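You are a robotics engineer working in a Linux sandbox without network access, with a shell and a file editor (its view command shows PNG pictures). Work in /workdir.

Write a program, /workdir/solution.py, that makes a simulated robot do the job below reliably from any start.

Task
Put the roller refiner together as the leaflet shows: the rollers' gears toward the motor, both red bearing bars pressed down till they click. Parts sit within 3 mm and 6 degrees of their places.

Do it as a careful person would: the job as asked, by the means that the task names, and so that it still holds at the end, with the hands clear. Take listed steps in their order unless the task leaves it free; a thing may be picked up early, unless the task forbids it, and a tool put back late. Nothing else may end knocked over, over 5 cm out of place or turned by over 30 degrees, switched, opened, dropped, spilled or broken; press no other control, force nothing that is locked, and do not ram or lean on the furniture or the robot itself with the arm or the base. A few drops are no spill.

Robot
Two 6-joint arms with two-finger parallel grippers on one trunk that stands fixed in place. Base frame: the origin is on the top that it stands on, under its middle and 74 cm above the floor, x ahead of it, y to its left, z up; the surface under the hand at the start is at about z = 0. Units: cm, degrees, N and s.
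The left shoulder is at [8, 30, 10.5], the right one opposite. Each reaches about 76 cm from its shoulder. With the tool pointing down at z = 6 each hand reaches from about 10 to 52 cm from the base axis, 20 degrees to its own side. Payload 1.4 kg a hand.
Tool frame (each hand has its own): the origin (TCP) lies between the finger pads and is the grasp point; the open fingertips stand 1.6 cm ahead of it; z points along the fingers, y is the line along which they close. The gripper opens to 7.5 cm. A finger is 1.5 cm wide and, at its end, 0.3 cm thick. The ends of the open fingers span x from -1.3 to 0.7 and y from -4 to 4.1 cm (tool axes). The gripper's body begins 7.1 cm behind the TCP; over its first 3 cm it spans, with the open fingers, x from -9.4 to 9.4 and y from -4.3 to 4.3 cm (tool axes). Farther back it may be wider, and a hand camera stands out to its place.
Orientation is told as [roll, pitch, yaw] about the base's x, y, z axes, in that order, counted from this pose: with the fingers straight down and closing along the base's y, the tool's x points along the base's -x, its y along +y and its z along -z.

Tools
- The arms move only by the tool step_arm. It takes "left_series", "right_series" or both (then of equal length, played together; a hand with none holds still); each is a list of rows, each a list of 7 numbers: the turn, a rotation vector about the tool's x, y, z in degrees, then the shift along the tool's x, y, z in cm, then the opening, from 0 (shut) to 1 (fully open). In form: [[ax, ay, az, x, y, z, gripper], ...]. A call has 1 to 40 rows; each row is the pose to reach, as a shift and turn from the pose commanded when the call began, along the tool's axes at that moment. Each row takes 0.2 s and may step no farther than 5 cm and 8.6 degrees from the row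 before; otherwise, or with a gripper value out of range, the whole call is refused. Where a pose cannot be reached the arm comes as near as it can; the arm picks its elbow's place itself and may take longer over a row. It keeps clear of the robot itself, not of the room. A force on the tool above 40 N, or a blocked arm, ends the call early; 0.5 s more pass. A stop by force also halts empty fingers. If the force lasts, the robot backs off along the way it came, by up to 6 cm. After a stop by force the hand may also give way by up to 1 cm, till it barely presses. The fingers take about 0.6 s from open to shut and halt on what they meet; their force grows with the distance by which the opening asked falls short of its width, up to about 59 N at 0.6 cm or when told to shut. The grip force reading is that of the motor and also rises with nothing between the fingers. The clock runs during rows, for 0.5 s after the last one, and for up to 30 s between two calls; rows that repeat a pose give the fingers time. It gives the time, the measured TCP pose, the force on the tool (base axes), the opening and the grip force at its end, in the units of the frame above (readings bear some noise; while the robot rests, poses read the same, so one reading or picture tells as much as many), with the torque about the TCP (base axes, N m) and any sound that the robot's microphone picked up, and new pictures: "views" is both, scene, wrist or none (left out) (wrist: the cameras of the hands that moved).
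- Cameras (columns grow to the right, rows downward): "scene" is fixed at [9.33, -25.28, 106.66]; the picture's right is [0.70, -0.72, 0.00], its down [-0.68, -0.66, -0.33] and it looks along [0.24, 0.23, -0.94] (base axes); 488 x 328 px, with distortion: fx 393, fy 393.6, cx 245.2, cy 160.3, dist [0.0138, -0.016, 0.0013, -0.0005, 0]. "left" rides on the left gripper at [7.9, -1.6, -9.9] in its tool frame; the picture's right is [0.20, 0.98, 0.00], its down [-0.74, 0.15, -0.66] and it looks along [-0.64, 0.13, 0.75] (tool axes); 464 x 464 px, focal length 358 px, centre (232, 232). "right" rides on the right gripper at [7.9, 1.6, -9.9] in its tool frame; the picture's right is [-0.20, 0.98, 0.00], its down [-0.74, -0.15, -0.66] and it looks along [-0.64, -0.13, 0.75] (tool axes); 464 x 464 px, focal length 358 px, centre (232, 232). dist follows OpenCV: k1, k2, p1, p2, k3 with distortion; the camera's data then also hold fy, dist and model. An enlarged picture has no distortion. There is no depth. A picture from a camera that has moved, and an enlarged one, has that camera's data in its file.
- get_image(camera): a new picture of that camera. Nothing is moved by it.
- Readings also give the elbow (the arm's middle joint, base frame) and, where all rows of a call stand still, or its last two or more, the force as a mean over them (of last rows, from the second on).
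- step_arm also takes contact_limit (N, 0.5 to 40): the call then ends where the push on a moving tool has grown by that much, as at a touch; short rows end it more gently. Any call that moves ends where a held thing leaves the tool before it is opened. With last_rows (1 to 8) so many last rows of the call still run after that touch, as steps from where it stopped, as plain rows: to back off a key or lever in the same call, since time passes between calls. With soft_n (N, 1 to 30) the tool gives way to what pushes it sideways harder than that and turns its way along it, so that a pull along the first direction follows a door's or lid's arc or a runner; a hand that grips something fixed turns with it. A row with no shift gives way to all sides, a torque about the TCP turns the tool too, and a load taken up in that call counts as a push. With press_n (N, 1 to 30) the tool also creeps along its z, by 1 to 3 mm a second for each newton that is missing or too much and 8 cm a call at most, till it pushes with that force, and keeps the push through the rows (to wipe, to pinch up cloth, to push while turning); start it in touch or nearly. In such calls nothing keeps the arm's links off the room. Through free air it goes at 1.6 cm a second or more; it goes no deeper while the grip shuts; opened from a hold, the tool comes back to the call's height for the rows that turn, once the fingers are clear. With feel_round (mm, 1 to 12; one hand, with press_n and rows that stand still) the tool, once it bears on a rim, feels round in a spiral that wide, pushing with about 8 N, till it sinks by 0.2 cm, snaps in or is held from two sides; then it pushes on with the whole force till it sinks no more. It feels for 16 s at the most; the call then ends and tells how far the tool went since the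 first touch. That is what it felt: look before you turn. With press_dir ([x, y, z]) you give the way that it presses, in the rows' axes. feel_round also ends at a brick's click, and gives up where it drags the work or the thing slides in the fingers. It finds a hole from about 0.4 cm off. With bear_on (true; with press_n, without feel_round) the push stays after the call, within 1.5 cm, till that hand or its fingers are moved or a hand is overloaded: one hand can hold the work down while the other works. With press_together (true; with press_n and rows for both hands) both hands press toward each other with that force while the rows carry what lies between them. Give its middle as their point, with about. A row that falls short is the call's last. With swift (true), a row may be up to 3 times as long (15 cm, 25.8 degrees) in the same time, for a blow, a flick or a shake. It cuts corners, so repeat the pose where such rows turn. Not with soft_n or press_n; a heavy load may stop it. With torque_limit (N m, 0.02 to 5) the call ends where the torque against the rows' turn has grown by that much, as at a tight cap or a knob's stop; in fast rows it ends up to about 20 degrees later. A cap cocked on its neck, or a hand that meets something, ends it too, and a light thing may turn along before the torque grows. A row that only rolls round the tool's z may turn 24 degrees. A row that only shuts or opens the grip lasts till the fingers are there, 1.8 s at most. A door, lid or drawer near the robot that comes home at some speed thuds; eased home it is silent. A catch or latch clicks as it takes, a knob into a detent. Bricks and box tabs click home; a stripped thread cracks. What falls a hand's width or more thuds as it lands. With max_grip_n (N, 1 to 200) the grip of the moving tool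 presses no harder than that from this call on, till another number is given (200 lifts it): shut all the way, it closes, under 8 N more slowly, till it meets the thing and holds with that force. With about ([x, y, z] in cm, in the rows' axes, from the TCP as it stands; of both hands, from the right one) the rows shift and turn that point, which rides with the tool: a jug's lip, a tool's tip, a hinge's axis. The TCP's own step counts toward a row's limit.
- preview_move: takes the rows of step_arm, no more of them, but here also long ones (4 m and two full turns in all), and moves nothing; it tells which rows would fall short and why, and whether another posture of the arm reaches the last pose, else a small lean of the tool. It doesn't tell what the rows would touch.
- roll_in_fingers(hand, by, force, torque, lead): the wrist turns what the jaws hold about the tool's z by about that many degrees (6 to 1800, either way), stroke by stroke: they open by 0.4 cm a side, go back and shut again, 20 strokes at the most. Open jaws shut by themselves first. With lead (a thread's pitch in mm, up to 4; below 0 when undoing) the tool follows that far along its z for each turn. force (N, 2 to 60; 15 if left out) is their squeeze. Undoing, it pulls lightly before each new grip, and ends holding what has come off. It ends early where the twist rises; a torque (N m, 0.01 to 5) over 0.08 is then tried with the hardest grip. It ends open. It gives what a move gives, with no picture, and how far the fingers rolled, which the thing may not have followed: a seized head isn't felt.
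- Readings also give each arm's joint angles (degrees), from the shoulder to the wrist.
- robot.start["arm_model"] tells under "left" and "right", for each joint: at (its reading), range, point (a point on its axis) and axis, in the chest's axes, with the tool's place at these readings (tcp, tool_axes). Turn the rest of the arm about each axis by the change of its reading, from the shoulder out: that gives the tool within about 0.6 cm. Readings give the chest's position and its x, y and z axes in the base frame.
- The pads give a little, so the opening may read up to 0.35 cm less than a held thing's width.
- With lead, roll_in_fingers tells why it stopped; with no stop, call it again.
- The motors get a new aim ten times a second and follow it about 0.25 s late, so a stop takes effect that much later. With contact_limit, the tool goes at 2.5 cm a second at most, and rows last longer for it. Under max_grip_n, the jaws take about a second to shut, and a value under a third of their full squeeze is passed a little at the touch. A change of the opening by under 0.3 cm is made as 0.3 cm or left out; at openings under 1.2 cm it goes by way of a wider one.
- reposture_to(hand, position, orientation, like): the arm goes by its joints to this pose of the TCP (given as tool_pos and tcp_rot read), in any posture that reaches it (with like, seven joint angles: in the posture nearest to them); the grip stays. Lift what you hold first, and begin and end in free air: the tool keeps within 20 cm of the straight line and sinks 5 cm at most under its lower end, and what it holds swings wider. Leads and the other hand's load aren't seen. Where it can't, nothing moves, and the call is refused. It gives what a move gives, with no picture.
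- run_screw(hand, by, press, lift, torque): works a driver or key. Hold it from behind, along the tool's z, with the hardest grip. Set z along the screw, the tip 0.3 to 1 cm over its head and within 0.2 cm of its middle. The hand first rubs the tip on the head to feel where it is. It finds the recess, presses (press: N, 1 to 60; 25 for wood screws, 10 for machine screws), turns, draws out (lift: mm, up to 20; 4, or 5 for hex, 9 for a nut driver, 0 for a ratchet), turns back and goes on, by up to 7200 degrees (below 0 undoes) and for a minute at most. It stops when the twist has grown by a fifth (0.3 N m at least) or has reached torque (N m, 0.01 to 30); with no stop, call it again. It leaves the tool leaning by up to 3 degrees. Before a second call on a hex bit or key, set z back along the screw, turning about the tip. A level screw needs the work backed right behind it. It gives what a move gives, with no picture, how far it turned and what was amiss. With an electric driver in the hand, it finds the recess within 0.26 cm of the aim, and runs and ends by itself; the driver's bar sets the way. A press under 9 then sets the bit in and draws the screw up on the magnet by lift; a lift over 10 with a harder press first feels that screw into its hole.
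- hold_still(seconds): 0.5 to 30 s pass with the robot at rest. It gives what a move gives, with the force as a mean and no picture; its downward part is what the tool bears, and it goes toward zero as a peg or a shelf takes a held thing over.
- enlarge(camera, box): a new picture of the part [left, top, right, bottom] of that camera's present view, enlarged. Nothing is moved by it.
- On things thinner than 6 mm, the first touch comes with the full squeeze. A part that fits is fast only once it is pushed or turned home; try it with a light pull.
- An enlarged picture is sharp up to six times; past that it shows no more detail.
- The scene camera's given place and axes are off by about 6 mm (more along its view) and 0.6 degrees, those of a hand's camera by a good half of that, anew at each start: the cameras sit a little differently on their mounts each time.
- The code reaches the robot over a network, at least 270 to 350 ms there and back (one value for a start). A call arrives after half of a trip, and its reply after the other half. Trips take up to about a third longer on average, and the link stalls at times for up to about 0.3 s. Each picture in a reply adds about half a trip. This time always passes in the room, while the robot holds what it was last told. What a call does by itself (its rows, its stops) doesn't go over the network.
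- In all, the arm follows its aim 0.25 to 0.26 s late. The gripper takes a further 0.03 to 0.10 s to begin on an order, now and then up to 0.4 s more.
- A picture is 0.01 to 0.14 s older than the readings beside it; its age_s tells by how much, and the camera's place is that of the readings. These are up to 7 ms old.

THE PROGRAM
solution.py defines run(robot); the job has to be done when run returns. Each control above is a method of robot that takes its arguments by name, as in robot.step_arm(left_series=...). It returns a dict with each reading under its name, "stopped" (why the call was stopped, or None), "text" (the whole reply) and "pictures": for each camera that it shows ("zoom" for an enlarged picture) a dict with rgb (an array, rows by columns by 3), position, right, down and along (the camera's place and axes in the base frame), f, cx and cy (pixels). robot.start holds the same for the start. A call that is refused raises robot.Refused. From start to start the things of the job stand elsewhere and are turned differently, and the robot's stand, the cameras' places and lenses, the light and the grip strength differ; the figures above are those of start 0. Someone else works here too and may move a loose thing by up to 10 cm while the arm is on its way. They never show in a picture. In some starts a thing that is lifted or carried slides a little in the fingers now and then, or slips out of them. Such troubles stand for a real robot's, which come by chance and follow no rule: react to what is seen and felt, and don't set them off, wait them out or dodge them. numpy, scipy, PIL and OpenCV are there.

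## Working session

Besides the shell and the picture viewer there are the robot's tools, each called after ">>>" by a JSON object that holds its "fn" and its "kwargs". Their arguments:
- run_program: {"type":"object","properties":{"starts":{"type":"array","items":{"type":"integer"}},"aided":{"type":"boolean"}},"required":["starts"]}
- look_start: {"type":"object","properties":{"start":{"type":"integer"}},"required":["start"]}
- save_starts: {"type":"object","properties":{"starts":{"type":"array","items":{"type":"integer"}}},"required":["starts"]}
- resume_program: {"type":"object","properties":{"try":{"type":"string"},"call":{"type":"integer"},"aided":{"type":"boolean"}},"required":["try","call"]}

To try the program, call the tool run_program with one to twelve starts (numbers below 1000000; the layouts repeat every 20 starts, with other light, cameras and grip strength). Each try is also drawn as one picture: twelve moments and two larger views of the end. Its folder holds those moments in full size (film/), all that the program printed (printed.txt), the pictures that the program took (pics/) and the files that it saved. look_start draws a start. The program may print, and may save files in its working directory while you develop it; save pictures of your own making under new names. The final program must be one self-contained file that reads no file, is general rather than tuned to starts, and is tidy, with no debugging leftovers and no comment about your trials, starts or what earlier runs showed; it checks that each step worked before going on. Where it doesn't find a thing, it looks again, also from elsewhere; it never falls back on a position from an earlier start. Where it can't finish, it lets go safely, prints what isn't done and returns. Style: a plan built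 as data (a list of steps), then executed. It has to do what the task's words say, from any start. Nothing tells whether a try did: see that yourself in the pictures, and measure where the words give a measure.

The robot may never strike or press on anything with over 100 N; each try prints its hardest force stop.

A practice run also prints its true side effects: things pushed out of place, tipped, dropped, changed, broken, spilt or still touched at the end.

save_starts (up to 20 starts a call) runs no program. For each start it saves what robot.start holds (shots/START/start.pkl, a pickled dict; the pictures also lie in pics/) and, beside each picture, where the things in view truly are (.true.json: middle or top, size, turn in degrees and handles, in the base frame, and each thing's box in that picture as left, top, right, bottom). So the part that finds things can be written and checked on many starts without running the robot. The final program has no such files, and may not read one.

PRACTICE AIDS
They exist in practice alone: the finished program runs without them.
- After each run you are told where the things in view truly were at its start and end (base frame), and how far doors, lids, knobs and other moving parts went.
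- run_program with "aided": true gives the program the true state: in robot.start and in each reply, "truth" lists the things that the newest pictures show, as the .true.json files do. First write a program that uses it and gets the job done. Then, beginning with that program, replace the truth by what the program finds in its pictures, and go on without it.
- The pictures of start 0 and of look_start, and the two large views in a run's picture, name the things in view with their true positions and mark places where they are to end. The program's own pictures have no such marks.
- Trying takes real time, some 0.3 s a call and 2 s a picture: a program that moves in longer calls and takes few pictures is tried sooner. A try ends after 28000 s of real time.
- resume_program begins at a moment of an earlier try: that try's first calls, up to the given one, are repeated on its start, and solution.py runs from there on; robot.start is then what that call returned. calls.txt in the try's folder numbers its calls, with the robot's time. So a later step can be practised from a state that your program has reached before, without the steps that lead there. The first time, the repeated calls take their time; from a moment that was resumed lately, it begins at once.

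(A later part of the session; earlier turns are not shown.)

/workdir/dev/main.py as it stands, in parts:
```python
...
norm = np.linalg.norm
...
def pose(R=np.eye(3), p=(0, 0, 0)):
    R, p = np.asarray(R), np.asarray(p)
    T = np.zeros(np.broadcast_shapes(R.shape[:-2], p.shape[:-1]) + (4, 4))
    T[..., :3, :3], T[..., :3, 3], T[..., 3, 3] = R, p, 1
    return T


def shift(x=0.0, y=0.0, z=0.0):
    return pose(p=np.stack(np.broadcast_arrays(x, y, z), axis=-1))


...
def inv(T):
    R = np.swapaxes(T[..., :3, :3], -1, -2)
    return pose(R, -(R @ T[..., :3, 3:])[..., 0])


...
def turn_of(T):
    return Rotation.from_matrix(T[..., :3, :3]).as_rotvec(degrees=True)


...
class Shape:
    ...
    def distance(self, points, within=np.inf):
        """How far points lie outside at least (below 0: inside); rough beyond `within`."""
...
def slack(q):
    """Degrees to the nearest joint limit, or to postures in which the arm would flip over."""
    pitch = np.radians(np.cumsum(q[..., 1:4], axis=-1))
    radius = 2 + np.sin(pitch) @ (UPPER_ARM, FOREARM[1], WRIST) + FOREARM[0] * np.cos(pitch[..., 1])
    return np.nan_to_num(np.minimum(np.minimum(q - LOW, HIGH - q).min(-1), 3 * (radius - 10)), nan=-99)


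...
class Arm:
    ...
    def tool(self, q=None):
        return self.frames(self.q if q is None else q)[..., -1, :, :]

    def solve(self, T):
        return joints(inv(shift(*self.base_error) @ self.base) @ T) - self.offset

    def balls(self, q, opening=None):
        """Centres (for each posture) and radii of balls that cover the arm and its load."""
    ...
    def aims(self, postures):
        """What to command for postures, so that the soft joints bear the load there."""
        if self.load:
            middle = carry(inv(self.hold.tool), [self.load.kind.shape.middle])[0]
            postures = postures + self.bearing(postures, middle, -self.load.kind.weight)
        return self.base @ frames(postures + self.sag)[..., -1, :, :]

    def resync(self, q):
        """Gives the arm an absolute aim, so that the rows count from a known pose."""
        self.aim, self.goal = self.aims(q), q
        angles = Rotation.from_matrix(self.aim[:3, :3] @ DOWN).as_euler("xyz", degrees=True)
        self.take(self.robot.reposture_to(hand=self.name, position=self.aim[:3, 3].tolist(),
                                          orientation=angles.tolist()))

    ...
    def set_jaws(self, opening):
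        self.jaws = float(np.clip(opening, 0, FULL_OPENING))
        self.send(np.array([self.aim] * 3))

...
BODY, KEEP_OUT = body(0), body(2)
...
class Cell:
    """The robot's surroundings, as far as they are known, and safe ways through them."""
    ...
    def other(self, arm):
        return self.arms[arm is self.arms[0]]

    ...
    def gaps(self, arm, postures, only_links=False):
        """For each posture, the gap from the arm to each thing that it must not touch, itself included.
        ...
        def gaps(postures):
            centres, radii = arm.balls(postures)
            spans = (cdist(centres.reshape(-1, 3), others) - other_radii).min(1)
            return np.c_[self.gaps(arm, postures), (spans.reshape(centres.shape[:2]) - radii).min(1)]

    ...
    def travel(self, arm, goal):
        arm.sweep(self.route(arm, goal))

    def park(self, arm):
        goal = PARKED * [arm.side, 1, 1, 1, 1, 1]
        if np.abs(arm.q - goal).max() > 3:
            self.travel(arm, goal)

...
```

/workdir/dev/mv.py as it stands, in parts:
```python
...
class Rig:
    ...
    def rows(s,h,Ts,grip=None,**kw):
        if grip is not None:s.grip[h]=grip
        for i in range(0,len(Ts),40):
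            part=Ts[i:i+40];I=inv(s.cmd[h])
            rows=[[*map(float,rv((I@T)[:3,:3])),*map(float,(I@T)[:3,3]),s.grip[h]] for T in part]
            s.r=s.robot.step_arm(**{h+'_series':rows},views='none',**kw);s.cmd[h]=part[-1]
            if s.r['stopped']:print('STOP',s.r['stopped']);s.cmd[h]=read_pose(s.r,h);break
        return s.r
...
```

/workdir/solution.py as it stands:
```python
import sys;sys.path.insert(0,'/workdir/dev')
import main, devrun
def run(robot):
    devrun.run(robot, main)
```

```bash
cd /workdir && cp dev/solution_final1.py solution.py; for s in 315 395 415; do echo == $s; awk '/set a bar on the front wall/{p=1} p' runs/032_start$s/trace.txt | cut -c1-190 | head -34; done
```

```text
== 315
[346] ## Step: set a bar on the front wall
[346] plan_pick 17.6 right g60 open 3.5 part [  4.33 -14.09   0.64] 4.0s
[347] travel left to [25.87 43.15 26.02] qerr [-0.09  0.13 -0.13 -0.4   0.56  0.54] 0.0s
[348] travel right to [  3.5  -13.95   7.87] qerr [ 0.22  0.27 -0.17 -0.77  0.8   1.05] 0.1s
[349]    fit#164 sight_part BAR score 0.58/0.48 worth 13.6 moved [-0.13  0.64  0.36] [ 2.8 -1.5 -0.2]
[351]   r settle2 4.93 to [  0.77 -12.07   4.22] err [ 0.05 -0.04 -0.14] 0.26deg F [ 1.  0. -1.] sag [ 0.13 -0.23 -0.13  0.05  0.03  0.17]
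[352]    fit#165 sight_part BAR score 0.55/0.47 worth 20.2 moved [0.   0.05 0.03] [-0.4  0.4 -0. ]
[354]   r settle2 0.22 to [  0.79 -12.     4.27] err [ 0.05 -0.01  0.  ] 0.36deg F [-0. -1. -1.] sag [ 0.05  0.12 -0.28  0.11 -0.21  0.13]
[355]   r approach1 2.63 to [ -0.5  -11.17   2.17] err [ 0.7  -0.46  1.38] 0.49deg F [0. 0. 1.]
[355] ##   setback: the right arm was stopped: out of reach
[357] set_jaws left 1.50 -> 1.50 0.0s
[360]   r approach1 5.94 to [  3.66 -13.67   7.88] err [ 0.03 -0.13 -0.3 ] 0.54deg F [-1. -1. -2.]
[361] plan_pick 17.8 left g36 open 2.5 part [  4.2 -13.4   1. ] 2.8s
[362] travel right to [ 25.61 -42.93  26.02] qerr [ 0.09 -0.26  0.69 -0.43 -0.59 -0.46] 0.2s
[363] ##   setback: the left arm was stopped: out of reach
[367] plan_pick 15.7 left g377 open 3.5 part [  4.2 -13.4   1. ] 11.0s
[368] ##   setback: the left arm was stopped: out of reach
[370] ##   setback: it found no way there; nothing moved
[372] ##   setback: it found no way there; nothing moved
[374] ##   setback: it found no way there; nothing moved
[376] ##   setback: it found no way there; nothing moved
[378] ##   setback: it found no way there; nothing moved
[380] ##   setback: it found no way there; nothing moved
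[382] ##   setback: it found no way there; nothing moved
[384] ##   setback: it found no way there; nothing moved
[386] ##   setback: it found no way there; nothing moved
[388] ##   setback: it found no way there; nothing moved
[390] ##   setback: it found no way there; nothing moved
[392] ##   setback: it found no way there; nothing moved
[394] ##   setback: it found no way there; nothing moved
[396] ##   setback: it found no way there; nothing moved
[398] ##   setback: it found no way there; nothing moved
[400] ##   setback: it found no way there; nothing moved
[402] ##   setback: it found no way there; nothing moved
== 395
[346] ## Step: set a bar on the front wall
[346] plan_pick 17.2 right g60 open 3.5 part [  4.56 -13.86   0.73] 3.0s
[347] travel right to [  3.51 -13.74   7.94] qerr [ 0.29 -0.26 -0.17 -0.27  0.95  1.05] 0.1s
[348]    fit#166 sight_part BAR score 0.55/0.46 worth 12.8 moved [-0.11  0.5   0.16] [ 2.4  0.3 -0.2]
[350]   r settle2 5.00 to [  1.01 -11.99   4.13] err [-0.01 -0.01  0.05] 0.10deg F [-1. -1. -1.] sag [ 0.    0.15  0.02 -0.07  0.03 -0.04]
[351]    fit#167 sight_part BAR score 0.53/0.43 worth 18.4 moved [ 0.01  0.02 -0.01] [-0.1  0.3 -0.2]
[353]   r settle2 0.07 to [  1.04 -11.95   4.13] err [ 0.01  0.03 -0.02] 0.11deg F [-1. -0.  2.] sag [ 0.01  0.17 -0.06  0.09  0.   -0.04]
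[354]   r approach1 2.58 to [ -0.25 -11.13   2.03] err [ 0.77 -0.65  1.26] 0.54deg F [1. 0. 1.]
[354] ##   setback: the right arm was stopped: out of reach
[358]   r approach1 6.00 to [  3.68 -13.64   8.03] err [ 0.03 -0.16 -0.16] 0.50deg F [-1. -1. -2.]
[359] plan_pick 17.9 left g36 open 2.5 part [  4.46 -13.34   0.88] 4.3s
[360] travel right to [ 25.76 -43.02  26.05] qerr [ 0.64 -0.08  0.34 -0.36  0.03  0.03] 0.2s
[361] ##   setback: the left arm was stopped: out of reach
[365] plan_pick 15.3 left g377 open 3.5 part [  4.46 -13.34   0.88] 10.0s
[367] travel left to [  0.58 -11.75   9.57] qerr [-0.09 -0.8   0.65 -0.48 -0.39 -0.42] 5.4s
[368]    fit#168 sight_part BAR score 0.67/0.64 worth 13.8 moved [ 0.08 -0.7  -0.02] [-3.9  0.7 -0. ]
[370]   l settle2 5.24 to [ -0.06 -11.64   4.67] err [ 0.02 -0.14 -0.09] 0.15deg F [-0. -6.  1.] sag [-0.03 -0.19  0.09  0.22  0.06 -0.01]
[371]    fit#169 sight_part BAR score 0.60/0.57 worth 19.4 moved [-0.06 -0.08  0.1 ] [ 0.9 -0.5 -0.3]
[377]   l settle6 0.21 to [ -0.15 -11.75   4.76] err [-0.01  0.    0.  ] 0.23deg F [ 0.  1. -2.] sag [-0.01 -0.19  0.07 -0.13  0.01  0.05]
[378]   l approach1 2.60 to [ -0.57 -11.59   2.2 ] err [-0.   -0.05  0.06] 0.19deg F [ 0. -0.  2.]
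[379] set_jaws left 0.00 -> 1.00 0.0s
[380]    fit#170 refit BAR score 0.60/0.58 worth 15.9 moved [ 0.09 -0.11  0.1 ] [ 0.3  0.6 -0.3]
[380]       at [-20.79 -12.29   0.  ] yaw 147.8 up [  0.2 -57.3] true [-20.5 -12.2  -0.3] yaw 58 tilt 89 inhand [ 5.85 -0.85  0.18]
[381]   l approach1 7.37 to [ -0.66 -11.48   9.44] err [ 0.08  0.07 -0.09] 0.20deg F [ 1.  1. -3.]
[382]    fit#171 refit BAR score 0.60/0.56 worth 16.1 moved [-0.01  0.04 -0.05] [0.2 0.4 0.1]
[382]       at [-20.73 -12.18   7.27] yaw 147.8 up [  0.3 -57.3] true [-20.5 -12.1   7. ] yaw 58 tilt 89 inhand [ 5.82 -0.88  0.23]
[383] travel left to [30.11 -1.94 18.64] qerr [-0.07  0.15 -0.16  0.34  0.04  0.42] 7.1s
[384]    fit#172 refit BAR score 0.56/0.53 worth 14.8 moved [0.01 0.03 0.03] [0.  0.  0.1]
[384]       at [ 9.68  2.14 16.38] yaw -154.3 up [ -1.4 -49. ] true [ 9.6  2.1 16.4] yaw 116 tilt 59 inhand [ 5.84 -0.89  0.2 ]
[385] travel right to [35.7  -6.18 21.16] qerr [-0.41 -0.59  0.52  0.31  0.46 -0.26] 0.0s
[386]    fit#173 sight_part BAR score 0.53/0.22 worth 10.8 moved [-0.12  0.14 -0.19] [ 0.2 -0.7  0.7]
[388]   r settle2 3.89 to [35.5  -3.07 19.34] err [ 0.02 -0.12 -0.18] 0.52deg F [-1.  0. -1.] sag [ 0.16 -0.07 -0.23 -0.03 -0.05 -0.1 ]
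[389]    fit#174 sight_part BAR score 0.49/0.41 worth 15.0 moved [ 0.02 -0.07  0.01] [ 0.7 -0.1 -0.2]
[392]   r settle3 0.15 to [35.51 -3.16 19.31] err [ 0.05 -0.05  0.07] 0.08deg F [-2.  1. -3.] sag [ 0.06 -0.22 -0.06 -0.09 -0.16 -0.17]
== 415
[342] ## Step: set a bar on the front wall
[342] plan_pick 17.6 right g60 open 3.5 part [  4.3  -14.08   0.78] 4.1s
[343] travel left to [25.81 43.03 25.98] qerr [ 0.03  0.29 -0.42 -0.27  0.31  0.48] 0.0s
[344] travel right to [  3.31 -14.01   7.99] qerr [ 0.09 -0.38 -0.07 -0.4   0.45  0.63] 0.1s
[345]    fit#149 sight_part BAR score 0.54/0.43 worth 12.6 moved [-0.09  0.57  0.22] [ 1.5 -0.  -0.2]
[347]   r settle2 5.00 to [  0.78 -12.1    4.23] err [-0.06 -0.   -0.02] 0.05deg F [1. 0. 1.] sag [-0.25  0.04 -0.06  0.14 -0.13 -0.23]
[348]    fit#150 sight_part BAR score 0.52/0.40 worth 18.2 moved [-0.01  0.05  0.02] [-0.1  0.2 -0. ]
[350]   r settle2 0.10 to [  0.78 -12.04   4.27] err [ 0.09 -0.02  0.01] 0.27deg F [-2.  1.  0.] sag [ 0.08  0.29 -0.16  0.05 -0.02 -0.13]
[351]   r approach1 2.66 to [ -0.52 -11.23   2.16] err [ 0.74 -0.4   1.12] 0.60deg F [2. 0. 1.]
[351] ##   setback: the right arm was stopped: out of reach
[353] set_jaws left 1.50 -> 1.50 0.0s
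[356]   r approach1 6.20 to [  3.4  -13.85   8.12] err [-0.04 -0.29 -0.25] 0.40deg F [ 0. -0.  0.]
[357] plan_pick 18.2 left g36 open 2.5 part [  4.19 -13.46   1.02] 4.6s
[358] travel right to [ 25.67 -42.91  25.97] qerr [ 0.09 -0.53  1.09 -0.56 -0.13 -0.39] 0.1s
[359] ##   setback: the left arm was stopped: out of reach
[363] plan_pick 16.3 left g377 open 3.5 part [  4.19 -13.46   1.02] 12.4s
[363] ##   setback: the left arm finds no free way
[367] plan_pick 16.7 right g373 open 3.5 part [  4.19 -13.46   1.02] 11.1s
[368] travel left to [25.81 43.03 25.98] qerr [ 0.21 -0.15  0.19 -0.34  0.07  0.08] 0.1s
[369] travel right to [  2.12 -12.9    9.  ] qerr [-0.05  0.08 -0.77  0.47  0.1   0.46] 0.1s
[370]    fit#151 sight_part BAR score 0.65/0.62 worth 14.8 moved [-0.06  0.04 -0.08] [ 1.6 -0.3 -0.2]
[372]   r settle2 5.26 to [  0.24 -11.81   4.53] err [ 0.06 -0.    0.01] 0.21deg F [ 1.  0. -0.] sag [ 0.09  0.23 -0.11  0.02 -0.08  0.04]
[373]    fit#152 sight_part BAR score 0.58/0.55 worth 20.3 moved [-0.01  0.    0.05] [-1.2  0.6  0. ]
[375]   r settle2 0.10 to [  0.26 -11.73   4.59] err [-0.02  0.03 -0.04] 0.21deg F [-0.  1. -2.] sag [ 0.18 -0.03 -0.04  0.05  0.09  0.16]
[376]   r approach1 2.55 to [ -0.71 -11.1    2.26] err [-0.05 -0.09 -0.07] 0.40deg F [ 1. -0.  4.]
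[377] set_jaws right 0.00 -> 1.00 0.0s
[378]    fit#153 refit BAR score 0.53/0.46 worth 14.8 moved [ 0.2   0.   -0.06] [-0.4  0.1  0.8]
[378]       at [-21.05 -11.65   0.13] yaw 148.9 up [  1.1 -57.3] true [-20.6 -12.4  -0.3] yaw 59 tilt 90 inhand [ 5.48 -1.01 -1.27]
[379]   r approach1 7.20 to [ -0.79 -11.24   9.41] err [ 0.03 -0.13 -0.11] 0.26deg F [ 1.  0. -2.]
[380]    fit#154 refit BAR score 0.59/0.52 worth 16.8 moved [-0.02  0.   -0.02] [ 0.1  0.2 -0. ]
[380]       at [-21.04 -11.76   7.13] yaw 149.1 up [  1.5 -57.3] true [-20.8 -12.4   6.7] yaw 59 tilt 90 inhand [ 5.48 -1.   -1.25]
[381] travel right to [22.88 -9.85 16.99] qerr [ 0.73 -0.2  -0.64  0.35  0.73 -0.07] 0.3s
[382]    fit#155 refit BAR score 0.56/0.46 worth 15.9 moved [-0.    0.06  0.01] [-0.2  0.  -0.5]
[382]       at [-8.1  -8.77 15.52] yaw 4.8 up [ -5.8 -44.7] true [-8.3 -8.8 15.5] yaw -85 tilt 52 inhand [ 5.49 -0.94 -1.23]
```

```bash
cd /workdir && cat dev/src/30_arm.py; cat tmp/t74.py
```

```text
# -------------------------------------------------------------------- arms

DOWN = np.diag([-1.0, 1, -1])
LOW = np.array([-145, -55, 25, -87, -75, -117.0])
HIGH = np.array([145, 110, 160, 87, 75, 117.0])
HOME = np.array([0, 24.4, 75.9, 79.7, 0, 0])
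# For each joint: how far friction keeps it from its aim, a dying shake that
# frees it, and its stiffness in N cm for each degree.
FRICTION = np.array([0.2, 0.6, 0.33, 0.28, 0.27, 0.22])
SHAKE = np.outer((-1) ** np.arange(10) * np.linspace(1, 0.1, 10), [0.4, 0.9, 0.6, 0.5, 0.5, 0.4])
STIFFNESS = np.radians([8000, 8000, 8000, 1000, 1000, 1000])
UPPER_ARM, FOREARM, WRIST, HAND = 26.4, (-6, 24.5), 7.405, (4.4, 0, 16.635)
LINKS = [(Z, (0, 0, 0)), (Y, (2, 0, 0)), (Y, (0, 0, UPPER_ARM)),
         (Y, (FOREARM[0], 0, FOREARM[1])), (X, (0, 0, WRIST)), (Z, (0, 0, 0))]
AXES = np.eye(3)[[axis for axis, _ in LINKS]]

# Balls that cover an arm: (frame, centre, radius). Frame 6 is the tool's; the
# finger's balls ride on the pad.
BALLS = ([(1, (0, 0, z), 5) for z in (7, 13.5, 20, 26.4)]
         + [(2, (-6, 0, z), 4.5) for z in (4, 11, 18, 24.5)]
         + [(3, (0, 0, 4), 4), (3, (-6, 0, WRIST), 4.7), (5, (0, 0, 1), 3.5), (5, (0, 0, 5.5), 3.5)]
         + [(6, (x, y, -7.6), 2.9) for x in (-6.8, -2) for y in (-2.4, 2.4)]
         + [(6, (-8.5, 0, -9.5), 2.3), (6, (0, 0, -11.3), 1.8), (6, (3.7, 0, -11), 2.2)]
         + [(6, (8.4, y, -10.5), 2.2) for y in (-1.7, 1.7)])
FINGER_BALLS = [((0, 0.15, 0.8), 0.9), ((-1, 0.4, -1.2), 1.8), ((-1.2, 0.9, -4), 2),
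                ((-3.8, 0.9, -4), 2), ((-1, 1.4, -6), 2), ((-4.4, 1.4, -6), 2), ((-7.8, 1.4, -6), 2)]


def frames(q):
    """The frames of the six links and the tool, from the arm's first axis."""
    T, result = np.eye(4), []
    for k, (axis, offset) in enumerate(LINKS):
        T = T @ shift(*offset) @ spin(axis, q[..., k])
        result.append(T)
    return np.stack(result + [T @ shift(*HAND)], axis=-3)


def joints(T):
    """The joint angles for tool poses; NaN where the arm is too short."""
    wrist = carry(T, [np.negative(HAND)])[..., 0, :]
    q1 = np.degrees(np.arctan2(wrist[..., Y], wrist[..., X]))
    local = spin(Z, -q1) @ T
    q5 = np.degrees(np.arcsin(np.clip(-local[..., Y, Z], -1, 1)))
    pitch = np.arctan2(local[..., X, Z], local[..., Z, Z]) % (2 * np.pi)
    rest = spin(X, -q5) @ spin(Y, -np.degrees(pitch)) @ local
    q6 = np.degrees(np.arctan2(rest[..., Y, X], rest[..., X, X]))
    out = np.hypot(wrist[..., X], wrist[..., Y]) - 2 - WRIST * np.sin(pitch)
    up = wrist[..., Z] - WRIST * np.cos(pitch)
    lower = np.hypot(*FOREARM)
    cosine = (out ** 2 + up ** 2 - UPPER_ARM ** 2 - lower ** 2) / (2 * UPPER_ARM * lower)
    bend = np.arccos(np.where(np.abs(cosine) <= 1, cosine, np.nan))
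    q2 = np.degrees(np.arctan2(out, up)
                    - np.arctan2(lower * np.sin(bend), UPPER_ARM + lower * np.cos(bend)))
    q3 = np.degrees(bend - np.arctan2(*FOREARM))
    return np.stack([q1, q2, q3, np.degrees(pitch) - q2 - q3, q5, q6], axis=-1)


def slack(q):
    """Degrees to the nearest joint limit, or to postures in which the arm would flip over."""
    pitch = np.radians(np.cumsum(q[..., 1:4], axis=-1))
    radius = 2 + np.sin(pitch) @ (UPPER_ARM, FOREARM[1], WRIST) + FOREARM[0] * np.cos(pitch[..., 1])
    return np.nan_to_num(np.minimum(np.minimum(q - LOW, HIGH - q).min(-1), 3 * (radius - 10)), nan=-99)


def camera_pose(picture):
    axes = np.c_[picture["right"], picture["down"], picture["along"]]
    return pose(Rotation.from_matrix(axes).as_matrix(), picture["position"])


class Arm:
    """One arm. Joint angles are as the motors read them; poses are as they truly are."""

    def __init__(self, robot, name):
        self.robot, self.name = robot, name
        self.side = 1 if name == "left" else -1
        self.base = shift(6, 30 * self.side, 10.5)
        self.set_errors(np.zeros(6), np.zeros(3))
        self.load, self.hold, self.jaws, self.clicks = None, None, FULL_OPENING, 0
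        self.take(robot.start)
        self.aim, self.goal, self.sag, self.way_out = self.read, self.q, np.zeros(6), None
        self.told_mount = inv(self.read) @ camera_pose(robot.start["pictures"][name])
        self.mount = self.told_mount

    def set_errors(self, offset, rest):
        """Joint offsets. The readings hide what they do to the tool's place at home, but for a rest."""
        self.offset = offset
        self.base_error = rest + (frames(HOME) - frames(HOME + offset))[-1, :3, 3]

    def take(self, reply):
        R = Rotation.from_euler("xyz", reply[self.name + "_tcp_rot"], degrees=True).as_matrix()
        self.read = pose(R @ DOWN, reply[self.name + "_tool_pos"])
        self.opening = reply[self.name + "_opening"]
        self.force = np.array(reply[self.name + "_wrist_force"])

    @property
    def q(self):
        return joints(inv(self.base) @ self.read)

    def frames(self, q):
        return shift(*self.base_error) @ self.base @ frames(q + self.offset)

    def tool(self, q=None):
        return self.frames(self.q if q is None else q)[..., -1, :, :]

    def solve(self, T):
        return joints(inv(shift(*self.base_error) @ self.base) @ T) - self.offset

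    def balls(self, q, opening=None):
        """Centres (for each posture) and radii of balls that cover the arm and its load."""
        half = (self.opening if opening is None else opening) / 2
        balls = BALLS + [(6, (x, side * (y + half), z), r)
                         for (x, y, z), r in FINGER_BALLS for side in (-1, 1)]
        if self.load:
            balls += [(6, p, 0.7) for p in carry(inv(self.hold.tool), self.load.kind.shape.spaced(1.5))]
        index, centres, radii = map(np.array, zip(*balls))
        T = self.frames(q)[..., index, :, :]
        return (T[..., :3, :3] @ centres[..., None])[..., 0] + T[..., :3, 3], radii

    def bearing(self, postures, point, force):
        """How far past postures the joints must aim for a point of the tool to bear down with a force."""
        links = self.frames(postures)
        levers = carry(links[..., -1, :, :], [point]) - links[..., :-1, :3, 3]
        axes = (links[..., :-1, :3, :3] @ AXES[..., None])[..., 0]
        return (np.cross(levers, (0, 0, -force)) * axes).sum(-1) / STIFFNESS

    def aims(self, postures):
        """What to command for postures, so that the soft joints bear the load there."""
        if self.load:
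            middle = carry(inv(self.hold.tool), [self.load.kind.shape.middle])[0]
            postures = postures + self.bearing(postures, middle, -self.load.kind.weight)
        return self.base @ frames(postures + self.sag)[..., -1, :, :]

    def resync(self, q):
        """Gives the arm an absolute aim, so that the rows count from a known pose."""
        self.aim, self.goal = self.aims(q), q
        angles = Rotation.from_matrix(self.aim[:3, :3] @ DOWN).as_euler("xyz", degrees=True)
        self.take(self.robot.reposture_to(hand=self.name, position=self.aim[:3, 3].tolist(),
                                          orientation=angles.tolist()))

    def follow(self, postures):
        """Commands one posture for each row; raises Setback where the arm was stopped."""
        self.send(self.aims(np.array(postures)))

    def send(self, aims):
        before = np.concatenate([[self.aim], aims[:-1]])
        counts = np.int32(np.max(np.array(apart(before, aims)) / [[4.5], [7.5]], axis=0)) + 1
        aims = np.concatenate([between(A, B, np.arange(1, n + 1) / n) for A, B, n in zip(before, aims, counts)])
        for first in range(0, len(aims), 40):
            steps = inv(self.aim) @ aims[first:first + 40]
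            rows = np.c_[turn_of(steps), steps[:, :3, 3], np.full(len(steps), self.jaws / FULL_OPENING)]
            reply = self.robot.step_arm(views="none", **{self.name + "_series": rows.tolist()})
            self.take(reply)
            self.clicks += any(line.startswith("heard") and ("snap" in line or "click" in line)
                               for line in reply["text"].splitlines())
            if reply["stopped"] or "out of reach" in reply["text"]:
                self.aim, self.goal = self.read, self.q
                raise Setback(f"the {self.name} arm was stopped: {reply['stopped'] or 'out of reach'}")
            self.aim = aims[first:first + 40][-1]

    def sweep(self, waypoints):
        """Goes through postures on straight lines in joint space, slowing down at each of them."""
        waypoints = np.vstack([self.goal, waypoints])
        dense = np.vstack([np.linspace(a, b, 60) for a, b in zip(waypoints, waypoints[1:])])
        tools = frames(dense)[:, -1]
        distance, angle = apart(tools[:-1], tools[1:])
        travelled = np.r_[0, np.cumsum(np.maximum(distance, angle / 2.2))]
        corners, marks = np.r_[travelled[::60], travelled[-1]], [0.0]
        while marks[-1] < travelled[-1]:
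            marks.append(marks[-1] + min(3.0, 0.7 + 0.6 * np.abs(corners - marks[-1]).min()))
        self.goal = waypoints[-1]
        self.follow(np.stack([np.interp(marks[1:] or marks, travelled, q) for q in dense.T], axis=1))

    def approach(self, T, step=0.4):
        """Goes straight to a pose, leading each joint by what its friction takes."""
        start = self.tool(self.goal)
        distance, angle = apart(start, T)
        count = int(max(distance, angle / 3) / step) + 2
        path = self.solve(between(start, T, np.linspace(0, 1, count + 1)))
        if slack(path).min() < -2:
            raise Setback(f"the {self.name} arm doesn't reach there")
        self.goal = path[-1]
        self.follow(path[1:] + FRICTION * np.clip((path[-1] - path[0]) / 0.15, -1, 1))

    def settle(self, T, tolerance):
        """Brings the tool to a pose in free air, and learns how far the joints sag there."""
        self.approach(T, 0.6)
        for gain in (0.9, 0.7, 0.5, 0.4, 0.4):
            self.follow(self.goal + SHAKE)
            self.sag += gain * np.clip(self.goal - self.q, -4 * gain, 4 * gain)
            distance, angle = apart(self.tool(), T)
            if norm((self.tool() - T)[:2, 3]) < tolerance and max(distance, angle / 3) < 2 * tolerance:
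                return
            if gain < 0.7 and distance > 0.5 + tolerance:
                raise Setback(f"the {self.name} arm falls short")

    def relax(self):
        """Aims at where the arm is, so that it no longer pushes on anything."""
        self.sag, self.goal = np.zeros(6), self.q
        self.follow([self.goal] * 2)

    def push(self, force):
        """Builds up a downward force at the fingertips, and lets off again."""
        share = np.r_[np.minimum(np.arange(1, 16) / 12, 1), np.linspace(0.8, 0, 5)]
        self.follow(self.goal + np.outer(share, self.bearing(self.goal, (0, 0, TIP), force)))

    def withdraw(self):
        """Leaves a tight place by the way that was noted on going in, as far as the joints allow."""
        if self.way_out is not None:
            way = between(self.tool(self.goal), self.way_out, np.linspace(0, 1, 11))
            self.approach(way[np.cumprod(slack(self.solve(way[1:])) > -1).sum()], 0.8)
            self.way_out = None

    def set_jaws(self, opening):
        self.jaws = float(np.clip(opening, 0, FULL_OPENING))
        self.send(np.array([self.aim] * 3))

    def grips(self, width):
        """Whether the shut fingers stand as they would on something of that width."""
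        return max(width - 0.45, 0.08) < self.opening < width + 0.35

    def solids(self):
        """The (shape, pose) list of the hand and its load."""
        load = [(self.load.kind.shape, self.tool() @ inv(self.hold.tool))] if self.load else []
        return hand(self.tool(), self.opening) + load
import sys,pickle,numpy as np,main as m
np.set_printoptions(precision=1,suppress=True,linewidth=200)
L=pickle.load(open(f'runs/{sys.argv[1]}/log.pkl','rb'))['log']
for i in map(int,sys.argv[2:]):
    n,k,r=L[i]
    if isinstance(r,tuple):print(i,n,k.get('hand'),'REFUSED',r);continue
    side=k.get('hand') or ('left' if 'left_series' in k else 'right')
    lines=[l for l in r['text'].splitlines() if any(w in l for w in('reach','stop','short','way','clear'))]
    print(i,n,side,len(k.get(side+'_series',[])),np.array(r[side+'_tool_pos']),np.array(r[side+'_joint angles']),'elbow',np.array(r[side+'_elbow']),' | '.join(lines)[:330])
```

```bash
cd /workdir && ./py tmp/t74.py 032_start315 354 355 356 357 358 359 360 361 362 363 364 365 366 367 368 369 370 371 372; echo;  ./py tmp/t74.py 032_start395 354 361 362 363 364 365 366 367; echo; ./py tmp/t74.py 032_start415 351 359 360 361 362 363
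```

```text
354 step_arm right 10 [ -1.7 -11.3   5.3] [ 97.3 -37.3   0.  150.5  37.3  61.7 -42.4] elbow [  7.8 -43.9  31.5] 
355 step_arm right 8 [ -2.4 -10.9   4.6] [ 99.1 -34.8   0.  151.3  33.9  62.1 -40.5] elbow [  8.1 -42.9  32.2] right hand out of reach, approached as far as the arm can: row 4 (row 4: the arm would meet the robot's body; short by 0.3 cm and 0.0 degrees)
356 step_arm left 2 [25.8 43.7 27.2] [-35.  -25.    0.   95.1  69.6  89.4  -0.4] elbow [-1.5 24.8 34.4] 
357 step_arm left 3 [25.8 43.7 27.2] [-35.  -24.9   0.   95.1  69.5  89.4  -0.4] elbow [-1.5 24.8 34.4] 
358 reposture_to left 0 [25.8 43.7 27.2] [-35.  -25.    0.   95.1  69.6  89.4  -0.4] elbow [-1.5 24.8 34.4] 
359 step_arm right 2 [ -2.4 -10.9   4.6] [ 99.1 -34.8   0.  151.3  33.8  62.1 -40.5] elbow [  8.1 -42.9  32.2] 
360 step_arm right 9 [  1.5 -12.9   8.5] [ 84.9 -38.9   0.  142.3  55.6  57.2 -54.8] elbow [  4.7 -44.5  31.1] 
361 reposture_to right 0 [  1.5 -12.9   8.5] [ 85.1 -38.9   0.  142.3  55.7  57.2 -54.7] elbow [  4.7 -44.5  31.1] 
362 step_arm right 32 [ 25.7 -43.6  27. ] [-34.9 -25.2   0.   95.6  69.6  89.4  -0.5] elbow [ -1.6 -24.7  34.4] 
363 step_arm left 38 [  4.7 -18.6  14.6] [ 90.4  25.2   0.   73.   53.3 100.6  68.6] elbow [ 5.9 16.8 34.4] left hand out of reach, approached as far as the arm can: row 31 (row 31: the arm would meet the other arm; short by 1.4 cm and 1.0 degrees)
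364 step_arm left 2 [  4.7 -18.6  14.6] [ 90.4  25.2   0.   73.   53.3 100.6  68.6] elbow [ 5.9 16.8 34.4] 
365 reposture_to left 0 [  4.7 -18.6  14.6] [ 90.3  25.2   0.   73.   53.3 100.5  68.6] elbow [ 5.9 16.8 34.4] 
366 step_arm right 2 [ 25.7 -43.5  27.1] [-34.8 -25.2   0.   95.5  69.6  89.4  -0.4] elbow [ -1.6 -24.7  34.4] 
367 reposture_to right 0 [ 25.7 -43.5  27.1] [-34.8 -25.2   0.   95.5  69.6  89.4  -0.4] elbow [ -1.6 -24.7  34.4] 
368 step_arm left 36 [  7.1 -15.3  17. ] [89.4 21.6  0.  71.4 55.9 96.  14.6] elbow [ 6.1 18.3 35.1] left hand out of reach, approached as far as the arm can: row 13 (row 13: the arm would meet the other arm; short by 1.0 cm and 7.0 degrees)
369 step_arm left 2 [  7.1 -15.3  17. ] [89.4 21.5  0.  71.4 55.9 96.  14.6] elbow [ 6.1 18.3 35.1] 
370 reposture_to left REFUSED ('it found no way there; nothing moved',)
371 step_arm left 2 [  7.1 -15.3  17. ] [89.4 21.5  0.  71.4 55.9 96.  14.6] elbow [ 6.1 18.3 35.1] 
372 reposture_to left REFUSED ('it found no way there; nothing moved',)

354 step_arm right 8 [ -1.9 -10.8   4.3] [ 97.5 -34.5   0.  151.7  34.   61.6 -42.5] elbow [  7.7 -42.8  32.3] right hand out of reach, approached as far as the arm can: row 4 (row 4: the arm would meet the robot's body; short by 0.4 cm and 0.0 degrees)
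361 step_arm left 38 [  5.4 -15.9  13.8] [ 91.   25.9   0.   71.1  62.3 104.7  70.3] elbow [ 5.8 16.5 34.3] left hand out of reach, approached as far as the arm can: row 32 (row 32: the arm would meet the other arm; short by 2.9 cm and 2.0 degrees)
362 step_arm left 2 [  5.4 -15.9  13.8] [ 91.   25.9   0.   71.   62.3 104.7  70.3] elbow [ 5.8 16.5 34.2] 
363 reposture_to left 0 [  5.4 -15.9  13.8] [ 91.   25.9   0.   71.1  62.3 104.6  70.2] elbow [ 5.8 16.5 34.3] 
364 step_arm right 2 [ 25.8 -43.5  27.1] [-34.2 -25.1   0.   95.3  69.6  90.1   0.1] elbow [ -1.6 -24.8  34.4] 
365 reposture_to right 0 [ 25.8 -43.5  27.1] [-34.2 -25.1   0.   95.3  69.6  90.1   0.1] elbow [ -1.6 -24.8  34.4] 
366 step_arm left 40 [ -2.3 -13.6  19.5] [106.2  21.9   0.   65.4  71.9  89.3 -85.1] elbow [ 2.7 18.6 35. ] 
367 step_arm left 11 [ -1.5 -13.   10.4] [ 101.4   35.3    0.    61.8   83.2   79.9 -109.1] elbow [ 2.6 13.1 32. ] 

351 step_arm right 8 [ -2.3 -10.7   4.4] [ 98.8 -33.8   0.  151.3  33.5  62.  -41.3] elbow [  7.9 -42.5  32.4] right hand out of reach, approached as far as the arm can: row 5 (row 5: the arm would meet the robot's body; short by 0.5 cm and 0.0 degrees)
359 step_arm left 40 [  5.9 -14.8  11.4] [ 91.4  30.    0.   68.8  67.8 107.4  73.2] elbow [ 5.6 14.8 33.4] left hand out of reach, approached as far as the arm can: row 35 (row 35: the arm would meet the other arm; short by 2.6 cm and 4.0 degrees)
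360 step_arm left 2 [  5.9 -14.8  11.4] [ 91.4  30.    0.   68.8  67.8 107.4  73.2] elbow [ 5.6 14.8 33.4] 
361 reposture_to left 0 [  5.9 -14.8  11.4] [ 91.3  30.    0.   68.8  67.8 107.4  73.2] elbow [ 5.7 14.8 33.4] 
362 step_arm right 2 [ 25.5 -43.5  26.8] [-34.8 -25.6   0.   96.4  69.4  89.9  -0.3] elbow [ -1.7 -24.6  34.3] 
363 reposture_to right 0 [ 25.5 -43.5  26.8] [-34.8 -25.6   0.   96.4  69.4  89.8  -0.3] elbow [ -1.7 -24.6  34.3] 
```

```bash
cd /workdir && cat dev/wrap.py; cat > dev/explore.py <<'E'
import sys;sys.path.insert(0,'/workdir/dev')
import re,pickle,time,numpy as np,main as m
def run(robot):
    c=m.Cell(robot);out=[];rng=np.random.default_rng(int(abs(robot.start['left_tool_pos'][0])*1e4+abs(robot.start['right_tool_pos'][2])*1e2))
    for a in c.arms:
        a.resync(a.solve(m.shift(z=2)@a.tool()));c.park(a)
    def gap(a,Q):
        o,orad=c.other(a).balls(c.other(a).q);C,r=a.balls(Q)
        g1=((m.cdist(C.reshape(-1,3),o)-orad).min(1).reshape(C.shape[:2])-r).min(1)
        g2=(m.BODY.distance(C,12)-r)[:,2:].min(1)
        g3=(m.norm(C[:,m.LINK_BALLS:,None]-C[:,None,:4],axis=-1)-r[:4]).min(2)-r[m.LINK_BALLS:]
        return np.minimum(np.minimum(g1,g2),g3.min(1))
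    def safe(a,lo,hi):
        while True:
            T=m.pose(m.Rotation.random(4000,rng).as_matrix(),rng.uniform(lo,hi,(4000,3)));Q=a.solve(T);Q=Q[m.slack(Q)>8]
            if len(Q):
                Q=Q[(c.gaps(a,Q).min(1)>5)&(gap(a,Q)>6)]
                if len(Q):return Q[0]
    t0=time.time()
    for rnd in range(10):
        a=c.arms[rnd%2];b=c.other(a);s=a.side
        try:
            c.park(a);c.park(b)
            if rnd>=6:c.travel(b,safe(b,(15,-s*20-10,18),(32,-s*20+10,30)))
            c.travel(a,safe(a,(16,s*5-10,18),(28,s*5+10,28)));a.resync(a.q)
        except Exception as e:print('skip',e);continue
        a.jaws=[7.5,2.5][rnd//2%2];a.set_jaws(a.jaws)
        n=0
        while n<70:
            T=m.pose(m.Rotation.random(3000,rng).as_matrix(),rng.uniform((-8,-32,2),(32,32,30),(3000,3)));Q=a.solve(T);Q=Q[m.slack(Q)>4]
            Q=Q[gap(a,Q)<-1]
            for G in Q[:10]:
                f=np.linspace(0,1,200);line=a.q+f[:,None]*(G-a.q);g=gap(a,line)
                if m.slack(line).min()<3:continue
                k0=np.argmax(g<7.5);k1=np.argmax(g<-1)
                fr=np.r_[np.linspace(0,f[k0],13)[1:],np.linspace(f[k0],f[k1],29)[1:]];P=a.q+fr[:,None]*(G-a.q)
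                steps=m.inv(a.aim)@a.aims(P);rows=np.c_[m.turn_of(steps),steps[:,:3,3],np.full(40,a.jaws/7.5)]
                try:r=robot.preview_move(**{a.name+'_series':rows.tolist()})
                except robot.Refused as e:print('refused',e);n+=1;continue
                if n<2 and rnd<2:print(r['text'][:900])
                out.append(dict(arm=a.name,P=P,other=b.q,opening=a.opening,oo=b.opening,text=r['text'],q0=a.q));n+=1
        print(rnd,len(out),round(time.time()-t0))
        pickle.dump(out,open('previews.pkl','wb'))
E
cp dev/explore.py solution.py
```

```text
import pickle,time,traceback,sys,os
class Logger:
    def __init__(s,robot):
        s._r=robot;s.start=robot.start;s.Refused=robot.Refused;s.log=[('start',{},robot.start)];s.t=time.time()
    def __getattr__(s,name):
        f=getattr(s._r,name)
        def call(**k):
            try:r=f(**k)
            except s.Refused as e:
                s.log.append((name,k,e.args));raise
            s.log.append((name,k,r));return r
        return call
    def save(s,**extra):
        pickle.dump(dict(log=s.log,**extra),open('log.pkl','wb'))
        print('calls',len(s.log),'pics',sum(n in('get_image','enlarge') for n,_,_ in s.log),'real',round(time.time()-s.t),'cpu',round(time.process_time()))
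class Diverged(BaseException):pass
class Replay:
    class Refused(Exception):pass
    def __init__(s,folder):
        s.data=pickle.load(open(folder+'/log.pkl','rb'));s.log=s.data['log'];s.start=s.log[0][2];s.i=0
    def __getattr__(s,name):
        def call(**k):
            s.i+=1
            if s.i>=len(s.log) or s.log[s.i][0]!=name:raise Diverged(s.i)
            r=s.log[s.i][2]
            if isinstance(r,tuple):raise s.Refused(*r)
            return r
        return call
```

>>> {"fn": "run_program", "kwargs": {"starts": [0,1,2], "aided": true}}

```text
start 0: the program ran to its end; ended at 433 s after 750 calls; force stops 0; side effects: none; picture: runs/033_start0/film.png
truly, at the start (base frame, cm): drip pan middle [30.3, 23.0, 1.7], turned -90.0 degrees; refiner roller middle [42.6, 16.0, 4.0], turned -90.0 degrees; refiner roller middle [42.6, 23.0, 4.0], turned -90.0 degrees; refiner roller middle [42.6, 30.0, 4.0], turned -90.0 degrees; feed hopper middle [45.2, -21.7, 3.0], turned -66.0 degrees; take-off chute middle [49.5, -39.2, 1.7], turned 82.0 degrees; bearing bar middle [36.3, -25.3, 1.5], turned -99.0 degrees; bearing bar middle [15.2, -9.2, 0.6], turned -123.0 degrees; roller refiner middle [38.1, -2.1, 6.2], turned -90.0 degrees; roller kit board middle [37.5, -2.5, 2.2], turned -90.0 degrees; refiner leaflet middle [65.5, 1.2, 13.3], turned -93.0 degrees
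truly, at the end (base frame, cm): drip pan middle [30.3, 23.0, 1.7], turned -90.0 degrees; refiner roller middle [42.6, 16.0, 4.0], turned -90.0 degrees; refiner roller middle [42.6, 23.0, 4.0], turned -90.0 degrees; refiner roller middle [42.6, 30.0, 4.0], turned -90.0 degrees; feed hopper middle [45.2, -21.7, 3.0], turned -66.0 degrees; take-off chute middle [49.5, -39.2, 1.7], turned 82.0 degrees; bearing bar middle [36.3, -25.3, 1.5], turned -99.0 degrees; bearing bar middle [15.2, -9.2, 0.6], turned -123.0 degrees; roller refiner middle [38.1, -2.1, 6.2], turned -90.0 degrees; roller kit board middle [37.5, -2.5, 2.2], turned -90.0 degrees; refiner leaflet middle [65.5, 1.2, 13.3], turned -93.0 degrees
every row is in reach
every row is in reach
0 70 19
every row is in reach
every row is in reach
1 140 43
2 210 64
3 280 85
4 350 105
5 420 127
6 490 149
7 560 174
8 630 201
9 700 225

start 1: the program ran to its end; ended at 469 s after 750 calls; force stops 0; side effects: none; picture: runs/033_start1/film.png
truly, at the start (base frame, cm): drip pan middle [21.1, 12.7, 1.4], turned -92.0 degrees; refiner roller middle [42.6, 6.0, 4.0], turned -90.0 degrees; refiner roller middle [42.6, 13.0, 4.0], turned -90.0 degrees; refiner roller middle [42.6, 20.0, 4.0], turned -90.0 degrees; feed hopper middle [54.4, -29.5, 2.2], turned 0.0 degrees; take-off chute middle [45.3, -50.6, 1.6], turned -37.0 degrees; bearing bar middle [32.5, -36.5, 2.4], turned -90.0 degrees; bearing bar middle [21.5, -43.1, 1.2], turned -126.0 degrees; roller refiner middle [38.1, -12.1, 6.2], turned -90.0 degrees; roller kit board middle [37.5, -12.5, 2.2], turned -90.0 degrees
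truly, at the end (base frame, cm): drip pan middle [21.1, 12.7, 1.4], turned -92.0 degrees; refiner roller middle [42.6, 6.0, 4.0], turned -90.0 degrees; refiner roller middle [42.6, 13.0, 4.0], turned -90.0 degrees; refiner roller middle [42.6, 20.0, 4.0], turned -90.0 degrees; feed hopper middle [54.4, -29.5, 2.2], turned 0.0 degrees; take-off chute middle [45.3, -50.6, 1.6], turned -37.0 degrees; bearing bar middle [32.5, -36.5, 2.4], turned -90.0 degrees; bearing bar middle [21.5, -43.1, 1.2], turned -126.0 degrees; roller refiner middle [38.1, -12.1, 6.2], turned -90.0 degrees; roller kit board middle [37.5, -12.5, 2.2], turned -90.0 degrees
every row is in reach
every row is in reach
0 70 20
right hand would fall short: row 40 (row 40: the arm would meet the robot's body; short by 0.6 cm and 2.0 degrees; no clear posture reaches the last pose from here)
right hand would fall short: row 38, 39, 40 (row 38: the arm would meet the robot's body; short by 0.3 cm and 1.0 degrees; no clear posture reaches the last pose from here)
1 140 43
2 210 65
3 280 86
4 350 109
5 420 133
6 490 156
7 560 180
8 630 208
9 700 233

start 2: the program ran to its end; ended at 404 s after 750 calls; force stops 0; side effects: none; picture: runs/033_start2/film.png
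truly, at the start (base frame, cm): drip pan middle [19.3, 10.0, 1.7], turned -136.0 degrees; refiner roller middle [37.6, 6.0, 4.0], turned -90.0 degrees; refiner roller middle [37.6, 13.0, 4.0], turned -90.0 degrees; refiner roller middle [37.6, 20.0, 4.0], turned -90.0 degrees; feed hopper middle [36.1, -33.5, 3.0], turned 16.0 degrees; take-off chute middle [46.1, -48.7, 1.6], turned -31.0 degrees; bearing bar middle [31.6, -50.2, 1.6], turned 27.0 degrees; bearing bar middle [18.5, -39.8, 1.5], turned -78.0 degrees; roller refiner middle [33.1, -12.1, 6.2], turned -90.0 degrees; refiner leaflet middle [60.3, -7.8, 13.3], turned -89.0 degrees; roller kit board middle [32.5, -12.5, 2.2], turned -90.0 degrees
truly, at the end (base frame, cm): drip pan middle [19.3, 10.0, 1.7], turned -136.0 degrees; refiner roller middle [37.6, 6.0, 4.0], turned -90.0 degrees; refiner roller middle [37.6, 13.0, 4.0], turned -90.0 degrees; refiner roller middle [37.6, 20.0, 4.0], turned -90.0 degrees; feed hopper middle [36.1, -33.5, 3.0], turned 16.0 degrees; take-off chute middle [46.1, -48.7, 1.6], turned -31.0 degrees; bearing bar middle [18.5, -39.8, 1.5], turned -78.0 degrees; roller refiner middle [33.1, -12.1, 6.2], turned -90.0 degrees; roller kit board middle [32.5, -12.5, 2.2], turned -90.0 degrees; refiner leaflet middle [60.3, -7.8, 13.3], turned -89.0 degrees
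every row is in reach
left hand would fall short: row 27, 28, 29, 30, 31, 32, 33, 34, 35, 36, 37, 38, 39, 40 (row 27: the arm would meet the other arm; short by 0.3 cm and 1.0 degrees; no clear posture reaches the last pose from here; it does with the tool turned by [-4.0, -13.0, 5.0] degrees about the base axes)
0 70 19
every row is in reach
every row is in reach
1 140 43
2 210 63
3 280 82
4 350 102
5 420 124
6 490 145
7 560 170
8 630 194
9 700 219
```

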